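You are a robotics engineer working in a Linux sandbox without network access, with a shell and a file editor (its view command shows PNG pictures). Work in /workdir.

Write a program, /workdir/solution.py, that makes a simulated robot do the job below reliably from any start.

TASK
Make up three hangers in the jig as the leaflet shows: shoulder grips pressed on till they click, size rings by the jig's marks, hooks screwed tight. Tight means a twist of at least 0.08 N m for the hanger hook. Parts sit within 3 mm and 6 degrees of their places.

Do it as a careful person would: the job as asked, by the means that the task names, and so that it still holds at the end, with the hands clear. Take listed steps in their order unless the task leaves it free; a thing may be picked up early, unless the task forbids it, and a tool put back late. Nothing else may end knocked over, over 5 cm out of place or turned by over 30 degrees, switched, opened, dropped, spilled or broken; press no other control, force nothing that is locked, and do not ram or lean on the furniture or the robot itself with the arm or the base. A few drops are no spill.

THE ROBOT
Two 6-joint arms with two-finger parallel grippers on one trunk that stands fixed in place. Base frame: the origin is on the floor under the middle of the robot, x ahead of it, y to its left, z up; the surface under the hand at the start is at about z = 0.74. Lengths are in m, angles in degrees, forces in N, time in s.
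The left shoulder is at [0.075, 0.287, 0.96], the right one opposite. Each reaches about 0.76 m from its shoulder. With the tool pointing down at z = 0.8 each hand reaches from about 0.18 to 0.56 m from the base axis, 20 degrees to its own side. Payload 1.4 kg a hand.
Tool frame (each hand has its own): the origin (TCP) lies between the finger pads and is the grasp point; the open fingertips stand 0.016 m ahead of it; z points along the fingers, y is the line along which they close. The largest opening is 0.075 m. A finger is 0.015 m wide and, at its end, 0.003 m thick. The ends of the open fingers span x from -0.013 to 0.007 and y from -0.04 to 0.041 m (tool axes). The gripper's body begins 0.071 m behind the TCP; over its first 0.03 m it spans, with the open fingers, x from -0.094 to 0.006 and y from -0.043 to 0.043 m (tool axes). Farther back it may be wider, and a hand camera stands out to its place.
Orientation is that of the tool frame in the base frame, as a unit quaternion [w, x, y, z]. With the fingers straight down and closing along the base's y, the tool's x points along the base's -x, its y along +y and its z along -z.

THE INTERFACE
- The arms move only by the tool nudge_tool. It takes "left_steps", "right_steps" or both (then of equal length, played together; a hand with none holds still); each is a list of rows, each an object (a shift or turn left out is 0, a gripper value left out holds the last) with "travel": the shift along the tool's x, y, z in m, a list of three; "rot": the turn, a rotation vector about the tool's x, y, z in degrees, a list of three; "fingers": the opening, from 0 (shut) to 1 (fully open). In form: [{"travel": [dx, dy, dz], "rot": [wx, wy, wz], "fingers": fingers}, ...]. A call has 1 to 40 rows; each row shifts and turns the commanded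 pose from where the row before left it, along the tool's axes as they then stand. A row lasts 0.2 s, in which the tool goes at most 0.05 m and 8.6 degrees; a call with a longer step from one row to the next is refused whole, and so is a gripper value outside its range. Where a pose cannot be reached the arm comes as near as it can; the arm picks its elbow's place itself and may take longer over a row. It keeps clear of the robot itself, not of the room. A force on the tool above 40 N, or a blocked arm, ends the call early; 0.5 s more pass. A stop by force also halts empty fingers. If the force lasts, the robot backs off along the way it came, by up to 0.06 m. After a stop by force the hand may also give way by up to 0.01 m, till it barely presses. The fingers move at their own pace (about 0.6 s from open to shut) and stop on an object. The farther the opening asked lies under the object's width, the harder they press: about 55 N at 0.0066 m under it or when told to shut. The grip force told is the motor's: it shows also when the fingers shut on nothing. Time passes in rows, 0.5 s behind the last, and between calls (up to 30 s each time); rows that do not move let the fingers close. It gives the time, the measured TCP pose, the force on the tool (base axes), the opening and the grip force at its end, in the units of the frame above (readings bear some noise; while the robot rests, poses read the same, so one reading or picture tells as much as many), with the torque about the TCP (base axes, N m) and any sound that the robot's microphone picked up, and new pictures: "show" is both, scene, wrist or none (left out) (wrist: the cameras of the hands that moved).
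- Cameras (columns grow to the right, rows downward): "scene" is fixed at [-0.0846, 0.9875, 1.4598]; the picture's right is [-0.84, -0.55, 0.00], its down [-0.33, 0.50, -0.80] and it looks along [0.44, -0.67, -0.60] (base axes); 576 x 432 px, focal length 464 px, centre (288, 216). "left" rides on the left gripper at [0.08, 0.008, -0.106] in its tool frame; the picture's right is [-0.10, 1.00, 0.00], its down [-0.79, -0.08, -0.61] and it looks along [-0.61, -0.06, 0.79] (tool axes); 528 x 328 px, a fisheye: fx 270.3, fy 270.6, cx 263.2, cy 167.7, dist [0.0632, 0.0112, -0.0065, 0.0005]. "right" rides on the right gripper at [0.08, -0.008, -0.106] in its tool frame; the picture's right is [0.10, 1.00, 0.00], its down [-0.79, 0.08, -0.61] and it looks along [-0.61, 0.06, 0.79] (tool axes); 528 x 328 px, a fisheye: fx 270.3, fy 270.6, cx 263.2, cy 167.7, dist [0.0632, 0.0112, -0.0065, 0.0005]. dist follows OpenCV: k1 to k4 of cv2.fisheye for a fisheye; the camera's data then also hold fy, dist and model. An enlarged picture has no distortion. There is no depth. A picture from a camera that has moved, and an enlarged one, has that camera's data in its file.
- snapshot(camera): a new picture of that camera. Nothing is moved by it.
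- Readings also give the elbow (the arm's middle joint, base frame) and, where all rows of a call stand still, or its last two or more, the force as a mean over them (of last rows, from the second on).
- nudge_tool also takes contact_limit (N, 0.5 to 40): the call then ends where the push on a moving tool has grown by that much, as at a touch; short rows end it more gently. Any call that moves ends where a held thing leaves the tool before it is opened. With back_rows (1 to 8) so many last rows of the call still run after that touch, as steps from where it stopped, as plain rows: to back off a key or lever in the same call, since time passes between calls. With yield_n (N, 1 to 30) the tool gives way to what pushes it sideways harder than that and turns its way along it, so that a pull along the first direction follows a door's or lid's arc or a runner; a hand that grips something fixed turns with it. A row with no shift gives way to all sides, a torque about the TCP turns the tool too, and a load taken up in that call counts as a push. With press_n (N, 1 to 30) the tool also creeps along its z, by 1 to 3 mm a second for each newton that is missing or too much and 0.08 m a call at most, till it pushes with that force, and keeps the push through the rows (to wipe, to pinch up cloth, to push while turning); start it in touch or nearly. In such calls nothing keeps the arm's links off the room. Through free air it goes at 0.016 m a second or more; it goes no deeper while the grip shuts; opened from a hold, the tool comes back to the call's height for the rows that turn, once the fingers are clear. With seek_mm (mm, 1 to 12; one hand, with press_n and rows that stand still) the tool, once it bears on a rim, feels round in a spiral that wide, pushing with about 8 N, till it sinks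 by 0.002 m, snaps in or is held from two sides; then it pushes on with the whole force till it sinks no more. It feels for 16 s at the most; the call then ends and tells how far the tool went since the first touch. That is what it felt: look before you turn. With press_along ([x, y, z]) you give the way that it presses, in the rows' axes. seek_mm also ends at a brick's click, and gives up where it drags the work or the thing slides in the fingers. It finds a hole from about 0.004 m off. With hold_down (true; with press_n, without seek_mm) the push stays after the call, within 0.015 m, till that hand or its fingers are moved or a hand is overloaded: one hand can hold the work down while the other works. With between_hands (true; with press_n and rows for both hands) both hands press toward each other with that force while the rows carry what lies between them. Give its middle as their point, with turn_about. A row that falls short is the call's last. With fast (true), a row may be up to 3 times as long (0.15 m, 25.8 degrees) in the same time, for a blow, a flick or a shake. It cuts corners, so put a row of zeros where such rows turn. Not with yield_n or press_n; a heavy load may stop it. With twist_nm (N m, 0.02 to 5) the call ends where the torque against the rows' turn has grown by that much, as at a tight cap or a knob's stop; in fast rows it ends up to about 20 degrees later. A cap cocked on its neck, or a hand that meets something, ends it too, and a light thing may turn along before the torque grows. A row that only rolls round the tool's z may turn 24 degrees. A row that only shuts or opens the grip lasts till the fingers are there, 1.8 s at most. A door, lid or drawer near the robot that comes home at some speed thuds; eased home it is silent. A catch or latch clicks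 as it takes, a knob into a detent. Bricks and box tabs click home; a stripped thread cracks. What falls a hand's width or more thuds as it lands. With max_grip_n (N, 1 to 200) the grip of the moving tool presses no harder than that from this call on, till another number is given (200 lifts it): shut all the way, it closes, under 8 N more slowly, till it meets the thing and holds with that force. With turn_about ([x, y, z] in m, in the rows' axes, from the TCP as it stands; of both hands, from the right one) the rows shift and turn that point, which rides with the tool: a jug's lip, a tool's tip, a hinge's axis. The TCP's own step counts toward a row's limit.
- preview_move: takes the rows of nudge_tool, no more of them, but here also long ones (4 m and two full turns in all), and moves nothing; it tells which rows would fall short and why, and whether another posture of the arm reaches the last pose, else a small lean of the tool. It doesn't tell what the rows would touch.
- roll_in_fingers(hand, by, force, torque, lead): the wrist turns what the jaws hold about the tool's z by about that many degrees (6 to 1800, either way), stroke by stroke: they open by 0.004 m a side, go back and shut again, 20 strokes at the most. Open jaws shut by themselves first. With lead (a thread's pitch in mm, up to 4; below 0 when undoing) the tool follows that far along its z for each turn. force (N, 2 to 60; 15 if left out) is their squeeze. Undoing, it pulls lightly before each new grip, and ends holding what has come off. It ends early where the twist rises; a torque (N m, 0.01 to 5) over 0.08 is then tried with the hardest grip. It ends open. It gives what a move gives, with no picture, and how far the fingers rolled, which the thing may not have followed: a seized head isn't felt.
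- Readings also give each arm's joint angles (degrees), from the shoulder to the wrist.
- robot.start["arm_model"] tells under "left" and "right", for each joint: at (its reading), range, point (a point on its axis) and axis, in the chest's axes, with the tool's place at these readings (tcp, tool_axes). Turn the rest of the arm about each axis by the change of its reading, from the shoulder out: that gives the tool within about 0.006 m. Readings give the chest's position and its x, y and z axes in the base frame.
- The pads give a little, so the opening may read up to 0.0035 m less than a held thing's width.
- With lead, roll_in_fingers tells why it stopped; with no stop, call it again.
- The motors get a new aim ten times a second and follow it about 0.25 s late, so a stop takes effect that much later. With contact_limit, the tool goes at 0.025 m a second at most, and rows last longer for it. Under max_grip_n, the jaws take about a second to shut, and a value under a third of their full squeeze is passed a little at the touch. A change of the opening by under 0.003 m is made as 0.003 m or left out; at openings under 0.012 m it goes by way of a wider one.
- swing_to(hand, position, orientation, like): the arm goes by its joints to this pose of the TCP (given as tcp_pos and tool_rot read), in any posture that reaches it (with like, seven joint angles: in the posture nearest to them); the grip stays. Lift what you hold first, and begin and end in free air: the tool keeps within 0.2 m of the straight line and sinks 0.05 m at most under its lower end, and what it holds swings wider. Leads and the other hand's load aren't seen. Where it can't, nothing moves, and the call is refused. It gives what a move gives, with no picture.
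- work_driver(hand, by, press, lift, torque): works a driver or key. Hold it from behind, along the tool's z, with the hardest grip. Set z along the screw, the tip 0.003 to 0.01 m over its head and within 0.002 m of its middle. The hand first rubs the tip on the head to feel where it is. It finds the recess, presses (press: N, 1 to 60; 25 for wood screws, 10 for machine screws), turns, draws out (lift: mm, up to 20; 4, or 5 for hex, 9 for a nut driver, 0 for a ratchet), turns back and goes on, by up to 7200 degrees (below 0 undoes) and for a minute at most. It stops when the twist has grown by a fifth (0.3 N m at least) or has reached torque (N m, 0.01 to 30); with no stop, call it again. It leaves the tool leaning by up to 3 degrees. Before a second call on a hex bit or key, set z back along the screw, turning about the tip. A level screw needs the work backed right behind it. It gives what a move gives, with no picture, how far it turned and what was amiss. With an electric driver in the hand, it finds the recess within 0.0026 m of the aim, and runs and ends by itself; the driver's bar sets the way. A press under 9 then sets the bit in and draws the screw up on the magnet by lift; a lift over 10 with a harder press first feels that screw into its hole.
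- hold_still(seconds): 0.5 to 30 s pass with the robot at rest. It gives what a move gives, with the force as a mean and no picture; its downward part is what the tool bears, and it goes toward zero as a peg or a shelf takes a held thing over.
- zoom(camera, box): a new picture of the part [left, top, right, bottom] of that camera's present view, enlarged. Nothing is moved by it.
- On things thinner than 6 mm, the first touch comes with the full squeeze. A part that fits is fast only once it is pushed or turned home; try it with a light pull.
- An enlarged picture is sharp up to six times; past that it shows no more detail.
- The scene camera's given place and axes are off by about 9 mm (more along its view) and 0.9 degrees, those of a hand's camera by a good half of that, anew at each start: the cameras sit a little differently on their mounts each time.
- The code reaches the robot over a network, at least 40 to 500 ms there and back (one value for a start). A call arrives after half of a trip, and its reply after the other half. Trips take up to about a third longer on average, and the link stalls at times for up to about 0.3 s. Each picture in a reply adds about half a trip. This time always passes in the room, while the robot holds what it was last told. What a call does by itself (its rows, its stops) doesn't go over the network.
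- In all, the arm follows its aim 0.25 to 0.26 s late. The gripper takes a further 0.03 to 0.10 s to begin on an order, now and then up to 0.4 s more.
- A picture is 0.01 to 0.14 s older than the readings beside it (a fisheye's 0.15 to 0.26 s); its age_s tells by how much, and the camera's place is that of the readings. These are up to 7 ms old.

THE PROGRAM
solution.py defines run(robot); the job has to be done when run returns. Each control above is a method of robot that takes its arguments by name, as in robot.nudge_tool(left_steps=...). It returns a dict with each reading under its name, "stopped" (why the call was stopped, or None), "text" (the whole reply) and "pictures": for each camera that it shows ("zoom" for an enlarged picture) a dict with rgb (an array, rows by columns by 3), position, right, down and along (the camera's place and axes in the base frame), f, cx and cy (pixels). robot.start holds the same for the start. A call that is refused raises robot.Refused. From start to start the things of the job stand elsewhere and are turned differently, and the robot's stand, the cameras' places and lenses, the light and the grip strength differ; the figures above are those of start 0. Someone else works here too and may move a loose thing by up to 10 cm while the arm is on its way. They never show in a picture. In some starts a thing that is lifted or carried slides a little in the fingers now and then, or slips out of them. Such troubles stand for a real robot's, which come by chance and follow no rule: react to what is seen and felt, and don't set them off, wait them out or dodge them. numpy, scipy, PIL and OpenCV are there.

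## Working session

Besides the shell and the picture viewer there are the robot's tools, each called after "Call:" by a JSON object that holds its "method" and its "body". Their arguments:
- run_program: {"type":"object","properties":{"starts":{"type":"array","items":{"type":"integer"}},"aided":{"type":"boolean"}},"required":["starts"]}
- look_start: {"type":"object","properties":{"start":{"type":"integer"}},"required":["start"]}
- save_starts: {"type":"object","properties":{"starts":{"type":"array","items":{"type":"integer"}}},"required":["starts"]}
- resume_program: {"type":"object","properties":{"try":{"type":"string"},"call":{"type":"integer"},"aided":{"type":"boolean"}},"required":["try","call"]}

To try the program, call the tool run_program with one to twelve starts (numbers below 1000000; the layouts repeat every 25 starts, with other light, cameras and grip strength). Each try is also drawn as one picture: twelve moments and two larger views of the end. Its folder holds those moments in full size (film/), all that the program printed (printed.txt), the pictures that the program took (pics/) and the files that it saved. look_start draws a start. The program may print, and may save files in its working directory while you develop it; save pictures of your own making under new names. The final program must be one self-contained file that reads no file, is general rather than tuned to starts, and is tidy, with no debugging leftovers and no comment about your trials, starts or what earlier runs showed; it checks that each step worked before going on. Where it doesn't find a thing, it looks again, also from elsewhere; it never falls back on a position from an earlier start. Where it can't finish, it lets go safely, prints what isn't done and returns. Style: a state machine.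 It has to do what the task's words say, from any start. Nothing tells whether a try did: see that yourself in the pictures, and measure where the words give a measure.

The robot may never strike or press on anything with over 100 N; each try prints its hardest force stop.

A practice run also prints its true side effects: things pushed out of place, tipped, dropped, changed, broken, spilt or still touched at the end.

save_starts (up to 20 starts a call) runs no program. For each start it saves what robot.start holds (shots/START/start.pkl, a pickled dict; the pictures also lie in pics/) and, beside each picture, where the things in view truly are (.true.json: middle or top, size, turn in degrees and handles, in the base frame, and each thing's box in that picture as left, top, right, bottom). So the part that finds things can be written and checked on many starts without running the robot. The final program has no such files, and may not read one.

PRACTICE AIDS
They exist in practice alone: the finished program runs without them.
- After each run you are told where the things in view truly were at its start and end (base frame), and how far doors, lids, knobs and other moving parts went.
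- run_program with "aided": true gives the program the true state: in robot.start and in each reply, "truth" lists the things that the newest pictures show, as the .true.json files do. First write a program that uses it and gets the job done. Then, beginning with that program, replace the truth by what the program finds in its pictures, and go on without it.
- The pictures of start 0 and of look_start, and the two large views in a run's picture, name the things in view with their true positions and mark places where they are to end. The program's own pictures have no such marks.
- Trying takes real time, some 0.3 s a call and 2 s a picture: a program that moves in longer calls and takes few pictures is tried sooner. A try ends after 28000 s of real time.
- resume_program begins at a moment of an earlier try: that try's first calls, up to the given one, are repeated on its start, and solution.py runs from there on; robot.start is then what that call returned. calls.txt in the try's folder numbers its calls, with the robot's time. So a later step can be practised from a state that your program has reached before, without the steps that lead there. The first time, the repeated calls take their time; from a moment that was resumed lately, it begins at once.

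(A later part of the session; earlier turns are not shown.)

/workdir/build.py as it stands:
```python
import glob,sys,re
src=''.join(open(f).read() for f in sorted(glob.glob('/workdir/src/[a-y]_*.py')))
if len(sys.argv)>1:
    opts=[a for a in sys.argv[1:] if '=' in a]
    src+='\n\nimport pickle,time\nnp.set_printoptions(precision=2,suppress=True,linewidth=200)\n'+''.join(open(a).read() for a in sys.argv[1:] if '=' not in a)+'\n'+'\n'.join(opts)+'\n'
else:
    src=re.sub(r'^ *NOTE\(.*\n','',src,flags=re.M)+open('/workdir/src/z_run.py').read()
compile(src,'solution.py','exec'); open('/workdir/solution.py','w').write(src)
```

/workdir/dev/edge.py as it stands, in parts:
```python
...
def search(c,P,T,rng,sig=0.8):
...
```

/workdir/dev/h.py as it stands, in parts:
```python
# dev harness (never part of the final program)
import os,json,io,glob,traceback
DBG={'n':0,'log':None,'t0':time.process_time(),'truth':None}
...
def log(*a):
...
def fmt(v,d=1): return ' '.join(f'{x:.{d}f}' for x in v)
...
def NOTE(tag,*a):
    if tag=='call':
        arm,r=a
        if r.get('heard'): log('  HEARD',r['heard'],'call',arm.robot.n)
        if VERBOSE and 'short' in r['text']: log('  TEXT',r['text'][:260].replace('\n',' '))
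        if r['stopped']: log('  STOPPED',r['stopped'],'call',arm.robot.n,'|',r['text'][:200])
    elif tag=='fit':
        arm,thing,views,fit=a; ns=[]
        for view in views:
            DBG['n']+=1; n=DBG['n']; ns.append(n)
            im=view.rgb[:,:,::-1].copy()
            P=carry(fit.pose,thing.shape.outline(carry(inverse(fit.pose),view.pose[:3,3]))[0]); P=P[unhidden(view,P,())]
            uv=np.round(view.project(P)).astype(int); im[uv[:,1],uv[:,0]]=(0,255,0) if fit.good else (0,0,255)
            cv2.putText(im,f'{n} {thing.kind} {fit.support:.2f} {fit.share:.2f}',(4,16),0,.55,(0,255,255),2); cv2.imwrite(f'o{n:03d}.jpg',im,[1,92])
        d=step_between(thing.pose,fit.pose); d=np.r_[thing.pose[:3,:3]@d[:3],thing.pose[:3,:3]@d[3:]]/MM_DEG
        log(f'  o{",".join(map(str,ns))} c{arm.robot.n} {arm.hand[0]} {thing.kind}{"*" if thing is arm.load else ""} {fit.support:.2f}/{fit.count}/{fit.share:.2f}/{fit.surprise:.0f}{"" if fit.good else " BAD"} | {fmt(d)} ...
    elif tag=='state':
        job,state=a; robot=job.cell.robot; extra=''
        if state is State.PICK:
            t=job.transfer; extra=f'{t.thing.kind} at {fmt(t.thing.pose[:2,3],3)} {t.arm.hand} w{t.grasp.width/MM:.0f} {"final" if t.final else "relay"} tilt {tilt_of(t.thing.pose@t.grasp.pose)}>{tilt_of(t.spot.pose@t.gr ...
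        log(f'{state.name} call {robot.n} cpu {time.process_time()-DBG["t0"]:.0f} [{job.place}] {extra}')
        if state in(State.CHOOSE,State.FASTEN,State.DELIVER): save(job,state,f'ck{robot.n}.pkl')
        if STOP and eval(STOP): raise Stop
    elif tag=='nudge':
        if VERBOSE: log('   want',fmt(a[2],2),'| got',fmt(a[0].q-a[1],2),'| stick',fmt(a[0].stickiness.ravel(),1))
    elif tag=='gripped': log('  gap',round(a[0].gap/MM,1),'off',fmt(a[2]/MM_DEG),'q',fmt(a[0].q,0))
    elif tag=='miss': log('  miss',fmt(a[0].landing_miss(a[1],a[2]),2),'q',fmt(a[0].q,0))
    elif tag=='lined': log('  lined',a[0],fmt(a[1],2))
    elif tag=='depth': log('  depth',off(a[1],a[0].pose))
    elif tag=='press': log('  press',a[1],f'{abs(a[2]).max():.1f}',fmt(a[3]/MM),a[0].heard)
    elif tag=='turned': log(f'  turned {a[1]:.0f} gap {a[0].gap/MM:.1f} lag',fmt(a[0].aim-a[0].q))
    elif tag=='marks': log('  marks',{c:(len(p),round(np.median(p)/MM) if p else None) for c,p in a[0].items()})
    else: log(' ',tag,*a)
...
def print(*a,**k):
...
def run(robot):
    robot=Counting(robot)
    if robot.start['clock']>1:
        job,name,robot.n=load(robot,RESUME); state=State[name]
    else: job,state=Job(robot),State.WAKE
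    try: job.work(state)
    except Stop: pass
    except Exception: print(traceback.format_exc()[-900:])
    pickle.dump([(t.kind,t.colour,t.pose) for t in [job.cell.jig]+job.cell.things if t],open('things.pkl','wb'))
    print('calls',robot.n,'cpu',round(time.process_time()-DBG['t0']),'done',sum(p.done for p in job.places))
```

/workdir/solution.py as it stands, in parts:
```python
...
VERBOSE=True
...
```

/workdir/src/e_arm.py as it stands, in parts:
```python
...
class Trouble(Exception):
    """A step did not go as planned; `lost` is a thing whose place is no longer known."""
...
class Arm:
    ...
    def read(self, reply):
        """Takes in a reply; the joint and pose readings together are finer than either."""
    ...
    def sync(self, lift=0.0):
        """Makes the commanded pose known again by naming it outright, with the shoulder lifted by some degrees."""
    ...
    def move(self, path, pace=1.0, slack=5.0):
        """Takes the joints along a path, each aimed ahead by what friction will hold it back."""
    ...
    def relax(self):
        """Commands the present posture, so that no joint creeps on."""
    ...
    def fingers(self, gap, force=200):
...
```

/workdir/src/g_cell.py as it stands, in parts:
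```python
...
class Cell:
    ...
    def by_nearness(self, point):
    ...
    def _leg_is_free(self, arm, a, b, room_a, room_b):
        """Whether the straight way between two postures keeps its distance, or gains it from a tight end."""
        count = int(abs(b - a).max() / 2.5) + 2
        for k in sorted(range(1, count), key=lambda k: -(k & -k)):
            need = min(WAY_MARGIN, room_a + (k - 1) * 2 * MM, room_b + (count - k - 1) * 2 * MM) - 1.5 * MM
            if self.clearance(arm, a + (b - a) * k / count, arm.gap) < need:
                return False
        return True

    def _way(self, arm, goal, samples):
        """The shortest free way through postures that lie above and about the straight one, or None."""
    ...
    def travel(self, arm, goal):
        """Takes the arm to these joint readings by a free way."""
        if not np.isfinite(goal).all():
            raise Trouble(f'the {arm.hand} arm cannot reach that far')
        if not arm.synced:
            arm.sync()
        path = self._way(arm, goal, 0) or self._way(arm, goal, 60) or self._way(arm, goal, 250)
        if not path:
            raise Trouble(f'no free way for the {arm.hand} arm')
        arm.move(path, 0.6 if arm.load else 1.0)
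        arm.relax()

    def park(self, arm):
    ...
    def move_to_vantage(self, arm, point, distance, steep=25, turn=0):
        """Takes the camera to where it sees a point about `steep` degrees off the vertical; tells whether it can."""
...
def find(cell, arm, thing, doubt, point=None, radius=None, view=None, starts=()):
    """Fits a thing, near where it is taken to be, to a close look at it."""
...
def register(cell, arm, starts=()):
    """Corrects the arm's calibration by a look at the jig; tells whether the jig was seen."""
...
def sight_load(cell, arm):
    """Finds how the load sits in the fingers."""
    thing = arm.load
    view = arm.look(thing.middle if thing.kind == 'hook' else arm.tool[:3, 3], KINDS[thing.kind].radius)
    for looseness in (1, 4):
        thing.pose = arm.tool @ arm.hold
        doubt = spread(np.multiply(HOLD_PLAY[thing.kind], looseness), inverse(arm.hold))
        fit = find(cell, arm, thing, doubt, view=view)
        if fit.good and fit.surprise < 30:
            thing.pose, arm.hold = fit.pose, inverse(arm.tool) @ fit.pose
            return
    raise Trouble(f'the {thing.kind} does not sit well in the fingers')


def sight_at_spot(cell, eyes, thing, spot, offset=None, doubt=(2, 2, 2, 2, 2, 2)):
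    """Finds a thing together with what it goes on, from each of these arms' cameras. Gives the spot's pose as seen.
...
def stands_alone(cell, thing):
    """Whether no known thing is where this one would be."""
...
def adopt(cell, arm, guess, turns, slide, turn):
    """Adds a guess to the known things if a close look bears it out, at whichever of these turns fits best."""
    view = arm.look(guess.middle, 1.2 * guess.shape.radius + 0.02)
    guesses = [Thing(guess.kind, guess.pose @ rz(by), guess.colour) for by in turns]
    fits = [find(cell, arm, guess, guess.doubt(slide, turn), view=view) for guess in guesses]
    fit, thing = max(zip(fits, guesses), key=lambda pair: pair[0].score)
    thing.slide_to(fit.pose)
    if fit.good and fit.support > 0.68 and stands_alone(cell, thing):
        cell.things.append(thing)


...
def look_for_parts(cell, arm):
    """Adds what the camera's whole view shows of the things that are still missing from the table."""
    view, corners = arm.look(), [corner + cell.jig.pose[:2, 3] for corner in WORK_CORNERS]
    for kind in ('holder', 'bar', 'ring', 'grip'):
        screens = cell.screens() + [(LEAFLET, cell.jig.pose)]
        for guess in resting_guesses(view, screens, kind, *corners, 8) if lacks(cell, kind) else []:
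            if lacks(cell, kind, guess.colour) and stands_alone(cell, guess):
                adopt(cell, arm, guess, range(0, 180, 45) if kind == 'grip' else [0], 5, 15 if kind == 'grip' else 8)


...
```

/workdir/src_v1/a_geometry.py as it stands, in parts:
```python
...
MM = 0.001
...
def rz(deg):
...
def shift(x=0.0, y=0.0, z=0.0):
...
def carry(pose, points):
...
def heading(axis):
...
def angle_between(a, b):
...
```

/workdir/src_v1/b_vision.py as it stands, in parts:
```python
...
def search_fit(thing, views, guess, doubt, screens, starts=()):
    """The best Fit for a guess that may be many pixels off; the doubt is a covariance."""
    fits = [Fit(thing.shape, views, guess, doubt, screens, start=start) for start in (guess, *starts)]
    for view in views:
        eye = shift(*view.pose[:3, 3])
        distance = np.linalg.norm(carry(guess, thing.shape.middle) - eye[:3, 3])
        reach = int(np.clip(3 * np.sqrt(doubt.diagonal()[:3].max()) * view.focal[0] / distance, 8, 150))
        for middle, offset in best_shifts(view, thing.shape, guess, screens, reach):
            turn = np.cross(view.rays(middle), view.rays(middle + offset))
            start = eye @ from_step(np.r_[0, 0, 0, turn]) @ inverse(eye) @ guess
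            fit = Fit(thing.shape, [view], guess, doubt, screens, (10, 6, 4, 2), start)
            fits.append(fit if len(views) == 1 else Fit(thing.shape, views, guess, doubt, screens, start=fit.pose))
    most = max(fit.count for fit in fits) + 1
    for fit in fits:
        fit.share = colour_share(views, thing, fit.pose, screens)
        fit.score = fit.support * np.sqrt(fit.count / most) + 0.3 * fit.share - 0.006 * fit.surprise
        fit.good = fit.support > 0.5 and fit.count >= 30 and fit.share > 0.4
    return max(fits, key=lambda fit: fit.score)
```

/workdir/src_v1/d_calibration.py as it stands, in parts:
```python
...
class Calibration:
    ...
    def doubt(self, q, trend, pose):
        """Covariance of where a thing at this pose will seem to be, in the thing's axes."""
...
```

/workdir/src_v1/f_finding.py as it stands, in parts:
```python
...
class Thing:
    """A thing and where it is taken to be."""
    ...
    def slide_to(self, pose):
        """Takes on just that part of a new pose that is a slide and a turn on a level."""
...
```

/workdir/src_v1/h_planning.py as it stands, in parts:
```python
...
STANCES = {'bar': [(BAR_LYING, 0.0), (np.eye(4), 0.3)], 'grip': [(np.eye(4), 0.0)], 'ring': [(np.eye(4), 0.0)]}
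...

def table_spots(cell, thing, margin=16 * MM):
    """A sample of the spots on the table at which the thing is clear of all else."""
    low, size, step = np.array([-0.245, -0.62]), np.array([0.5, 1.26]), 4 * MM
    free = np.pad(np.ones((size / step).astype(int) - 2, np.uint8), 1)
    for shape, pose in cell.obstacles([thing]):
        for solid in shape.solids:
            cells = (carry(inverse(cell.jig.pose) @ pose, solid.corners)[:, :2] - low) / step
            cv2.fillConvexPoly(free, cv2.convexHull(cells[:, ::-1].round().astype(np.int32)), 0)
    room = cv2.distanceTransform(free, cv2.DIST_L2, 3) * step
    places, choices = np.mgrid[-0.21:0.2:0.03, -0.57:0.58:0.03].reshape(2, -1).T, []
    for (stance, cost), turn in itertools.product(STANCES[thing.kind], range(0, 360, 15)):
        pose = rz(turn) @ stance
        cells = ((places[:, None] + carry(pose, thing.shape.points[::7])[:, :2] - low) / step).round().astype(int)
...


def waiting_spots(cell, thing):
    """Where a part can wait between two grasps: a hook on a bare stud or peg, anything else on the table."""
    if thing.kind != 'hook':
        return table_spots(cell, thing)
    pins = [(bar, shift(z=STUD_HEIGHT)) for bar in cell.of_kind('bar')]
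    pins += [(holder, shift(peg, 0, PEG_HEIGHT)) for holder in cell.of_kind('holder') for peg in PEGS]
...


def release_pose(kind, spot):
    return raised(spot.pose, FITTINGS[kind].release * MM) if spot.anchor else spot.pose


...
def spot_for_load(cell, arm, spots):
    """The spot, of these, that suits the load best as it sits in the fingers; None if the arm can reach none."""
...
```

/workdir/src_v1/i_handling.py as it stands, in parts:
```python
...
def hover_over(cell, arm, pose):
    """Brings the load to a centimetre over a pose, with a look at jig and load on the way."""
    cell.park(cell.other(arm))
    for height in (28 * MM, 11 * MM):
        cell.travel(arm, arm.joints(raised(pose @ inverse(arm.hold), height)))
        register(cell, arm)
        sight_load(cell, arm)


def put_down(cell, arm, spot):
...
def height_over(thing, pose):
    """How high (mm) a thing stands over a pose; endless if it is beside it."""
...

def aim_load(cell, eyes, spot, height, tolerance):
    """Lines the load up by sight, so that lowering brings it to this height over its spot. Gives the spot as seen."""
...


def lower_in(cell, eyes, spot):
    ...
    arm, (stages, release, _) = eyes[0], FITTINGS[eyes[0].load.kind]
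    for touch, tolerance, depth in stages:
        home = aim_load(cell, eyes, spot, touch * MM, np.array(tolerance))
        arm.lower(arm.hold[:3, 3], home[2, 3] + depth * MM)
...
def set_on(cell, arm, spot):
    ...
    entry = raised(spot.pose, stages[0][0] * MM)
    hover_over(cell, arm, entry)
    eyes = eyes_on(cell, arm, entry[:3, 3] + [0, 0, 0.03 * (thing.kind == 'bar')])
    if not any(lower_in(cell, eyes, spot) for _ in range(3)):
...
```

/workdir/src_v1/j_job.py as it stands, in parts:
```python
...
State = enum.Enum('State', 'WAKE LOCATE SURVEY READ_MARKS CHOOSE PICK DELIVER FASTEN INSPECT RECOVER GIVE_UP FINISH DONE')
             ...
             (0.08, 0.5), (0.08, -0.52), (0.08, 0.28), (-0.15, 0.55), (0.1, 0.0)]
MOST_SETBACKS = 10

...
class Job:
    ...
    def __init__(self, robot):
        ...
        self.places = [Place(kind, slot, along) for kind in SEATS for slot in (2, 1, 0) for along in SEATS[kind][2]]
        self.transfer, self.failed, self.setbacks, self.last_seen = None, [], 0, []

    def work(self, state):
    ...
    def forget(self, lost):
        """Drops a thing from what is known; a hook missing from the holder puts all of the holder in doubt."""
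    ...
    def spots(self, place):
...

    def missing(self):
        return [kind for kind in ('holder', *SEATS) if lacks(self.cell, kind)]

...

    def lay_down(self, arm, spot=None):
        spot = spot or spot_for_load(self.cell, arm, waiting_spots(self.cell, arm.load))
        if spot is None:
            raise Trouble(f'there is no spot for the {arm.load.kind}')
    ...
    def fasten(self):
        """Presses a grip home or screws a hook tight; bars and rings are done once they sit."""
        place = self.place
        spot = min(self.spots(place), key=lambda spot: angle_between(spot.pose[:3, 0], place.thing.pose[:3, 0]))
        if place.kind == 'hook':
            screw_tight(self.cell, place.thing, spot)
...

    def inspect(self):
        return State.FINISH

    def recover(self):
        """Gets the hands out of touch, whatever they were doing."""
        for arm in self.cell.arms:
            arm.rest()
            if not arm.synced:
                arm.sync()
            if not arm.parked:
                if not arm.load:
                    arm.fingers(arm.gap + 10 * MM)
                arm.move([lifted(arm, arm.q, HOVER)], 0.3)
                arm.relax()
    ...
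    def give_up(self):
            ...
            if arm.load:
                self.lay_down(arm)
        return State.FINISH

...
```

View /workdir/m.png

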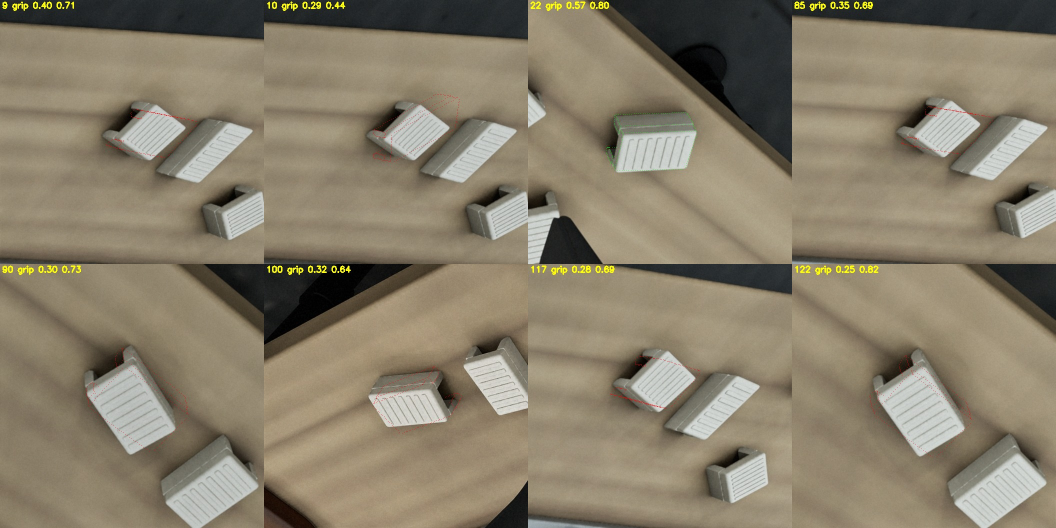

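```bash
cd /workdir && sed -n 252,284p runs/025_start7/log.txt | cut -c1-140; grep -A40 'FASTEN.*hook of the far' runs/025_start0/log.txt | cut -c1-110 | head -30; grep -B14 'CHOOSE.*hook of the middle' runs/025_start0/log.txt | cut -c1-110 | head -15
```

```text
  o208,209 c324 l bar 0.87/683/0.56/0 | -0.3 0.0 0.3 -0.0 -0.2 -0.1
  depth 0.3 -0.0 0.3 0.0 0.2 -0.0
FASTEN call 324 cpu 99 [the bar of the middle hanger] 
CHOOSE call 324 cpu 99 [the bar of the near hanger] 
PICK call 324 cpu 101 [the bar of the near hanger] bar at 0.439 0.738 left w26 relay tilt 36>36
  o210 c330 l bar 0.97/343/0.98/0 | 0.7 -2.6 -0.4 0.0 -0.0 -0.1
  o211 c333 l bar 0.96/333/0.93/3 | 0.9 1.9 0.9 0.1 -0.2 0.0
  o212 c336 l bar 0.95/320/0.90/1 | 0.7 0.2 0.4 -0.2 -0.1 -0.0
  gap 25.9 off -0.1 0.4 1.0 -0.3 -0.4 0.1 q -59 62 65 21 72 -33
  o213 c345 l bar* 0.92/245/0.94/4 | 1.1 -0.4 0.4 -0.3 0.1 0.6
DELIVER call 345 cpu 103 [the bar of the near hanger] 
  o214 c348 l jig 0.00/0/0.00/0 BAD | 0.0 0.0 0.0 0.0 0.0 0.0
  o215 c349 l bar* 0.89/245/0.48/0 | -0.1 -0.1 -0.1 -0.1 0.2 0.0
  o216 c352 l jig 0.00/0/0.00/0 BAD | 0.0 0.0 0.0 0.0 0.0 0.0
  o217 c353 l bar* 0.89/247/0.47/0 | 0.2 -0.0 -0.1 -0.1 0.2 -0.2
  lined 1 -1.40 0.48 -0.00 0.24 0.41 0.19
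  o218 c360 l bar 0.88/375/0.14/2 BAD | 0.3 -4.4 -0.3 -0.1 0.2 0.3
!! DELIVER: the bar did not stay where it was put
RECOVER call 360 cpu 104 [the bar of the near hanger] 
CHOOSE call 365 cpu 104 [the bar of the near hanger] 
SURVEY call 365 cpu 104 [the bar of the near hanger] 
  o219 c368 l jig 0.93/699/0.95/3 | -0.8 1.1 -1.3 0.2 0.1 0.1
  o220 c370 l bar 0.91/604/0.90/1 | 0.7 -2.4 -0.6 -0.1 0.3 1.3
CHOOSE call 370 cpu 107 [the bar of the near hanger] 
PICK call 370 cpu 107 [the bar of the near hanger] bar at 0.351 0.795 left w5 final tilt 32>58
  crept 0.24605067614038142
  o221 c376 l bar 0.93/371/0.74/6 | -0.3 0.2 2.9 -0.1 0.1 -0.1
  o222 c379 l bar 0.97/332/0.78/2 | -0.2 0.6 1.0 -0.2 0.0 0.1
  o223 c382 l bar 0.94/354/0.74/1 | -0.2 -0.9 0.0 -0.3 0.1 0.0
  gap 3.5 off 0.7 0.6 -0.4 0.5 -0.2 0.1 q -82 63 69 41 60 97
  o224 c390 l bar* 0.99/279/0.84/0 | 0.1 -0.1 0.4 -0.4 -0.0 -0.0
DELIVER call 390 cpu 108 [the bar of the near hanger] 
  o225 c394 l jig 0.88/542/0.87/5 | -0.2 1.6 -0.1 -0.0 0.1 0.2
FASTEN call 1872 cpu 366 [the hook of the far hanger] 
  o717 c1878 l jig 0.88/689/0.88/9 | 0.8 1.7 0.2 0.0 -0.0 0.1
  o718 c1879 l bar 0.91/192/0.98/1 | 0.8 0.1 -0.2 -0.0 -0.5 0.1
  o719 c1879 l hook 0.92/248/0.95/0 | -0.1 0.3 0.3 -0.0 0.4 0.6
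  depth -0.1 0.3 4.1 0.3 0.4 89.4
  turned 0 gap 3.6 lag 0.1 -0.5 -0.6 -0.6 0.4 -1.7
  o720 c1895 l jig 0.87/690/0.89/1 | 0.2 0.2 0.4 -0.1 0.0 -0.1
  o721 c1896 l bar 0.84/230/0.96/6 | 1.8 0.1 -0.1 -0.1 -2.8 0.0
  o722 c1896 l hook 0.90/273/0.95/1 | -0.0 0.4 -0.0 -0.1 0.4 2.4
  depth -0.0 0.4 4.0 0.3 0.3 70.9
  turned 160 gap 3.1 lag 0.4 1.8 -3.3 1.1 1.4 -1.9
  turned 137 gap 2.9 lag 0.3 1.7 -3.0 0.7 0.8 -1.8
  turned 114 gap 2.9 lag 0.4 1.5 -2.6 0.5 0.8 -1.8
  turned 91 gap 2.9 lag 0.4 -1.1 -0.8 -0.8 0.8 -1.2
  turned 68 gap 2.9 lag 0.3 -1.1 -0.5 -0.7 0.8 -1.7
  turned 46 gap 3.0 lag 0.2 -0.7 -0.8 -0.1 0.9 -1.8
  turned 23 gap 3.0 lag 0.4 -0.8 -0.3 -0.7 1.0 -1.9
  turned 0 gap 3.1 lag 0.1 -0.9 0.1 -1.0 0.8 -2.1
  crept 0.3154697392237999
  o723 c1921 l jig 0.87/692/0.89/1 | 0.6 -0.0 0.3 -0.1 -0.0 -0.0
  o724 c1922 l bar 0.99/175/0.96/2 | 0.8 -0.4 -0.1 -0.0 -0.5 0.1
  o725 c1922 l hook 0.88/241/0.93/0 | -0.2 0.1 -0.2 0.1 0.3 2.9
  depth -0.2 0.1 3.8 -0.2 0.3 -108.6
  turned 160 gap 3.6 lag 0.3 1.9 -2.7 0.6 0.9 -1.5
  turned 137 gap 3.5 lag 0.4 1.9 -2.9 1.1 1.0 -1.5
  turned 114 gap 3.4 lag 0.3 2.1 -3.1 1.2 0.7 -1.3
  turned 92 gap 3.2 lag 0.3 -0.6 -1.1 -0.4 0.7 -1.8
  turned 69 gap 3.4 lag 0.3 -1.2 -0.2 -0.5 0.8 -1.4
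  turned 46 gap 3.5 lag 0.4 -0.7 -0.6 -0.1 1.1 -2.0
  turned 23 gap 3.6 lag 0.3 -0.8 -0.3 -0.6 1.1 -1.7
  turned 92 gap 3.2 lag 0.4 -0.5 -1.4 0.0 0.9 -1.5
  turned 69 gap 3.2 lag 0.5 -0.3 -1.7 0.6 1.3 -1.2
  turned 46 gap 3.5 lag 0.4 -0.8 -0.6 -0.0 1.2 -1.5
  turned 23 gap 3.6 lag 0.4 -0.4 -1.1 0.4 1.3 -2.2
  turned 0 gap 7.8 lag 0.2 -0.6 -0.9 1.2 0.9 -3.1
  o744 c2090 l jig 0.88/691/0.87/1 | 0.3 -0.0 0.3 -0.1 -0.0 -0.1
  o745 c2091 l bar 0.97/177/0.96/1 | 0.6 0.2 -0.2 0.0 -0.4 -0.2
  o746 c2091 l hook 0.68/239/0.68/2 | -0.6 0.5 -0.0 0.5 0.3 6.0
  depth -0.6 0.5 1.4 0.7 0.0 74.5
  turned 163 gap 16.1 lag 0.5 1.5 -2.8 1.5 1.6 -5.4
  o747 c2107 l jig 0.88/690/0.83/1 | -0.2 -0.5 0.1 -0.1 0.0 0.0
  o748 c2108 l bar 0.98/176/0.98/2 | 0.6 0.4 -0.3 0.0 -0.4 -0.3
  o749 c2108 l hook 0.65/250/0.65/2 | -0.4 0.5 -0.3 0.6 0.4 8.5
  depth -0.4 0.5 1.1 0.8 0.0 74.6
CHOOSE call 2108 cpu 382 [the hook of the middle hanger] 
```

```bash
cd /workdir && python3 - <<'E'
def sub(p,a,b,n=1):
    s=open(p).read(); assert s.count(a)>=1,(p,a); open(p,'w').write(s.replace(a,b) if n==0 else s.replace(a,b,n))
sub('src/b_vision.py',"fit.good = fit.support > 0.5 and fit.count >= 30 and fit.share > 0.4","fit.good = fit.count >= 30 and fit.support > max(0.5, 0.72 - 0.5 * fit.share)")
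sub('src/g_cell.py',"""        arm.move(path, 0.6 if arm.load else 1.0)
        arm.relax()
""","""        arm.move(path, 0.6 if arm.load else 1.0)
        arm.sync()
""")
sub('src/g_cell.py',"""    guesses = [Thing(guess.kind, guess.pose @ rz(by), guess.colour) for by in turns]
    fits = [find(cell, arm, guess, guess.doubt(slide, turn), view=view) for guess in guesses]
    fit, thing = max(zip(fits, guesses), key=lambda pair: pair[0].score)
    thing.slide_to(fit.pose)
    if fit.good and fit.support > 0.68 and stands_alone(cell, thing):
""","""    pairs = []
    for by in sorted(turns, key=abs):
        thing = Thing(guess.kind, guess.pose @ rz(by), guess.colour)
        pairs.append((find(cell, arm, thing, thing.doubt(slide, turn), view=view), thing))
        if pairs[-1][0].support > 0.85 or max(fit.share for fit, _ in pairs) < 0.1:
            break
    fit, thing = max(pairs, key=lambda pair: pair[0].score)
    thing.slide_to(fit.pose)
    if fit.good and fit.support > 0.68 and fit.share > 0.25 and stands_alone(cell, thing):
""")
sub('src/g_cell.py',"range(0, 180, 45) if kind == 'grip' else [0]","range(-90, 90, 15) if kind == 'grip' else [0]")
sub('src/g_cell.py','''    """Finds how the load sits in the fingers."""''','''    """Finds how the load sits in the fingers; tells whether it could."""''')
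sub('src/g_cell.py',"""            return
    raise Trouble(f'the {thing.kind} does not sit well in the fingers')
""","""            return True
    return False
""")
sub('src/i_handling.py','''    """Brings the load to a centimetre over a pose, with a look at jig and load on the way."""''','''    """Brings the load to a centimetre over a pose, with looks at jig and load; tells whether the load was seen."""''')
sub('src/i_handling.py',"""        register(cell, arm)
        sight_load(cell, arm)
""","""        register(cell, arm)
        seen = sight_load(cell, arm)
    return seen
""")
sub('src/i_handling.py',"""    hover_over(cell, arm, entry)
""","""    if not hover_over(cell, arm, entry):
        raise Trouble(f'the {thing.kind} does not sit well in the fingers')
""")
sub('src/i_handling.py',"""    for touch, tolerance, depth in stages:
""","""    for touch, tolerance, depth in stages:
""")
sub('dev/h.py',"""        if VERBOSE and 'short' in r['text']: log('  TEXT',r['text'][:260].replace('\\n',' '))
""","""        odd=[l for l in r['text'].split('\\n') if not l.startswith(('clock','left_','right_','chest'))]
        key=re.sub(r'[-\\d.]+','#',' '.join(odd)); DBG[key]=DBG.get(key,0)+1
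        if DBG[key]<=1 or (DBG[key]<12 and re.search('short|clear|slip|left the|not ',key)): log('  TEXT',arm.robot.n,' '.join(odd)[:300],'| q',fmt(arm.q,0))
""")
sub('dev/h.py',"import os,json,io,glob,traceback","import os,json,io,glob,traceback,re,resource")
sub('dev/h.py',"'done',sum(p.done for p in job.places))","'done',sum(p.done for p in job.places),'MB',resource.getrusage(0).ru_maxrss//1024)")
sub('dev/h.py',"""    elif tag=='nudge':
""","""    elif tag=='crept': pass
    elif tag=='nudge':
""")
E
python3 build.py dev/h.py "VERBOSE=True" "STOP='robot.n>1410'" "RESUME='/workdir/runs/025_start0/ck1405.pkl'"
```

```text
(no output)
```

Call:
{"method": "resume_program", "body": {"try": "025_start0", "call": 1405}}

```text
start 0: the program ran to its end; ended at 2198 s after 28 calls; force stops 0; side effects: none; picture: runs/027_start0/film.png
truly, at the start (base frame, m): hanger bar middle [0.416, 0.489, 0.746], turned -177.0 degrees; red size ring middle [0.272, -0.26, 0.747], turned -74.0 degrees; hanger bar middle [0.413, 0.645, 0.746], turned 174.0 degrees; green size ring middle [0.3, -0.168, 0.747], turned 92.0 degrees; hanger bar middle [0.411, -0.052, 0.746], turned 3.0 degrees; yellow size ring middle [0.319, -0.21, 0.747], turned -114.0 degrees; hanger hook middle [0.57, -0.222, 0.794], turned -92.0 degrees; shoulder grip middle [0.246, 0.37, 0.748], turned -170.0 degrees; shoulder grip middle [0.263, 0.311, 0.748], turned 101.0 degrees; hanger hook middle [0.5, -0.22, 0.794], turned -92.0 degrees; shoulder grip middle [0.285, 0.253, 0.748], turned -109.0 degrees; shoulder grip middle [0.246, 0.145, 0.748], turned -146.0 degrees; hanger hook middle [0.43, -0.218, 0.794], turned -92.0 degrees; shoulder grip middle [0.312, 0.183, 0.748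], turned 148.0 degrees; shoulder grip middle [0.256, 0.071, 0.748], turned -119.0 degrees; hook holder middle [0.5, -0.22, 0.751], turned -92.0 degrees
truly, at the end (base frame, m): hanger bar middle [0.515, 0.22, 0.819], turned 90.0 degrees; red size ring middle [0.516, 0.22, 0.851], turned -3.0 degrees; hanger bar middle [0.444, 0.221, 0.82], turned 90.0 degrees; green size ring middle [0.443, 0.221, 0.851], turned 93.0 degrees; hanger bar middle [0.374, 0.22, 0.82], turned 90.0 degrees; yellow size ring middle [0.373, 0.219, 0.851], turned -99.0 degrees; hanger hook middle [0.57, -0.222, 0.794], turned -92.0 degrees; shoulder grip middle [0.446, 0.377, 0.789], turned -90.0 degrees; shoulder grip middle [0.445, 0.065, 0.789], turned 90.0 degrees; hanger hook middle [0.5, -0.22, 0.794], turned -92.0 degrees; shoulder grip middle [0.515, 0.376, 0.789], turned 89.0 degrees; shoulder grip middle [0.376, 0.376, 0.789], turned 90.0 degrees; hanger hook middle [0.43, -0.218, 0.794], turned -92.0 degrees; shoulder grip middle [0.375, 0.064, 0.789], turned -90.0 degrees; shoulder grip middle [0.515, 0.064, 0.789], turned -90.0 degrees; hook holder middle [0.5, -0.22, 0.751], turned -92.0 degrees
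calls 1433 cpu 11 done 11 MB 130
```

```bash
cd /workdir; grep -v '^  o' runs/027_start0/log.txt | cut -c1-250
```

```text
DELIVER call 1405 cpu 0 [the ring of the near hanger] 
  TEXT 1406 left joints allow a turn about the tool's z of: [90.0, -150.0] | q 64 60 57 32 89 3
  TEXT 1414 right joints allow a turn about the tool's z of: [120.0, -120.0] | q -35 -26 96 60 90 -0
  miss 3.78 -0.24 -0.00 -0.68 -2.79 0.37 q 11 -2 126 29 76 -28
   want 0.00 0.00 0.00 -0.85 0.00 -0.65 | got -0.06 -0.03 -0.01 -0.29 -0.02 -1.09 | stick 0.7 -0.4 1.0 -0.7 0.4 0.5 0.4 0.8 -0.1 0.9 -0.1 -0.4
   want 0.00 0.00 0.00 0.00 -1.31 -5.21 | got -0.07 0.04 -0.00 -0.03 -1.56 -5.41 | stick 0.7 -0.4 1.0 -0.5 0.4 0.4 0.4 0.8 -0.1 0.9 -0.1 -0.4
   want 0.00 0.00 0.00 0.00 0.21 0.36 | got 0.03 0.00 0.01 0.00 0.08 0.10 | stick 0.7 -0.4 1.0 -0.5 0.3 0.3 0.4 0.8 -0.1 0.9 -0.1 -0.4
   want 0.00 0.00 0.00 0.00 0.12 0.21 | got -0.01 0.01 0.00 0.00 0.10 0.10 | stick 0.7 -0.4 1.0 -0.5 0.3 0.3 0.4 0.8 -0.1 0.9 -0.0 -0.2
  lined 4 -0.05 -0.02 -0.00 -1.48 -0.99 6.51
  miss 0.24 0.31 -0.00 -1.63 -0.87 6.86 q 11 -2 126 28 74 -34
  depth -0.6 0.5 13.0 3.1 4.3 -7.3
  depth 0.1 -0.5 0.2 0.1 0.4 -7.2
FASTEN call 1433 cpu 11 [the ring of the near hanger] 
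!! calls 1433 cpu 11 done 11 MB 130
```

```bash
cd /workdir && python3 - <<'E'
def sub(p,a,b,n=1):
    s=open(p).read(); assert s.count(a)>=1,(p,a); open(p,'w').write(s.replace(a,b) if n==0 else s.replace(a,b,n))
sub('src/h_planning.py',"def table_spots(cell, thing, margin=16 * MM):","def table_spots(cell, thing, stances, margin=16 * MM):")
sub('src/h_planning.py',"itertools.product(STANCES[thing.kind], range(0, 360, 15))","itertools.product(stances, range(0, 360, 15))")
sub('src/h_planning.py',"        return table_spots(cell, thing)\n","        return table_spots(cell, thing, STANCES[thing.kind])\n")
sub('src/h_planning.py',"def release_pose(kind, spot):",'''def spots_as_held(cell, thing):
    """Spots on the table for a load just as it hangs in the fingers."""
    lowest = carry(thing.pose, thing.shape.corners)[:, 2].min()
    return table_spots(cell, thing, [(shift(*-thing.middle[:2], -lowest) @ thing.pose, 0.0)])


def release_pose(kind, spot):''')
sub('src/j_job.py',"""    def lay_down(self, arm, spot=None):
        spot = spot or spot_for_load(self.cell, arm, waiting_spots(self.cell, arm.load))
""","""    def lay_down(self, arm, spot=None, searches=(waiting_spots, spots_as_held)):
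        for search in searches:
            spot = spot or spot_for_load(self.cell, arm, search(self.cell, arm.load))
""")
sub('src/j_job.py',"                self.lay_down(arm)\n","                self.lay_down(arm, searches=[spots_as_held])\n")
sub('src/j_job.py',"""        place = self.place
        spot = min(self.spots(place), key=lambda spot: angle_between(spot.pose[:3, 0], place.thing.pose[:3, 0]))
""","""        place, spot = self.place, self.spot_taken(self.place)
""")
sub('src/j_job.py',"""    def missing(self):
""","""    def spot_taken(self, place):
        return min(self.spots(place), key=lambda spot: angle_between(spot.pose[:3, 0], place.thing.pose[:3, 0]))

    def missing(self):
""")
sub('src/j_job.py',"""    def inspect(self):
        return State.FINISH
""",'''    def inspect(self):
        """Looks the hangers over from several sides; a part that is not seen in its place is taken up again."""
        cell, unseen, middle = self.cell, self.places, self.cell.jig.middle + [0, 0, 0.06]
        for arm, look in itertools.product(cell.by_nearness(middle), ((0.3, 35, 0), (0.3, 40, 45), (0.3, 40, -45))):
            if unseen and cell.move_to_vantage(arm, middle, *look) and register(cell, arm):
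                unseen = [place for place in unseen if not is_seated(cell, arm, place.thing, self.spot_taken(place))]
        self.inspections += 1
        for place in unseen:
            print(f'INSPECT: {place} is not seen in its place')
            place.done = False
            self.forget(place.thing if place.kind in ('bar', 'ring') else None)
        return State.CHOOSE if unseen and self.inspections < MOST_INSPECTIONS else State.FINISH
''')
sub('src/j_job.py',"MOST_SETBACKS = 10","MOST_SETBACKS, MOST_INSPECTIONS = 12, 2")
sub('src/j_job.py',"        self.transfer, self.failed, self.setbacks, self.last_seen = None, [], 0, []\n","        self.transfer, self.failed, self.last_seen = None, [], []\n        self.setbacks, self.inspections = 0, 0\n")
sub('src/i_handling.py',"def aim_load(",'''def is_seated(cell, arm, thing, spot):
    """Whether the camera shows, from where it is, that a part sits all the way down in its spot."""
    pose = thing.pose
    try:
        turn = rz(heading(spot.pose[:3, :3].T @ pose[:3, 0]))
        return height_over(thing, sight_at_spot(cell, [arm], thing, spot, turn, (0.7, 0.7, 2, 1, 1, 5))) < 2.5
    except Trouble:
        return False
    finally:
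        NOTE('depth', thing, spot.pose)
        thing.pose = pose


def aim_load(''')
sub('src/i_handling.py',"""        return height_over(thing, sight_at_spot(cell, [arm], thing, spot, turn, (0.7, 0.7, 2, 1, 1, 5))) < 2.5
""","""        home = sight_at_spot(cell, [arm], thing, spot, turn, (0.7, 0.7, 2, 1, 1, 5))
        NOTE('depth', thing, home)
        return height_over(thing, home) < 2.5
""")
sub('src/i_handling.py',"        NOTE('depth', thing, spot.pose)\n","")
sub('dev/h.py',"if not l.startswith(('clock','left_','right_','chest'))]","if not l.startswith(('clock','left_','right_','chest')) and 'joints allow' not in l]")
E
python3 build.py dev/h.py
```

```text
(no output)
```

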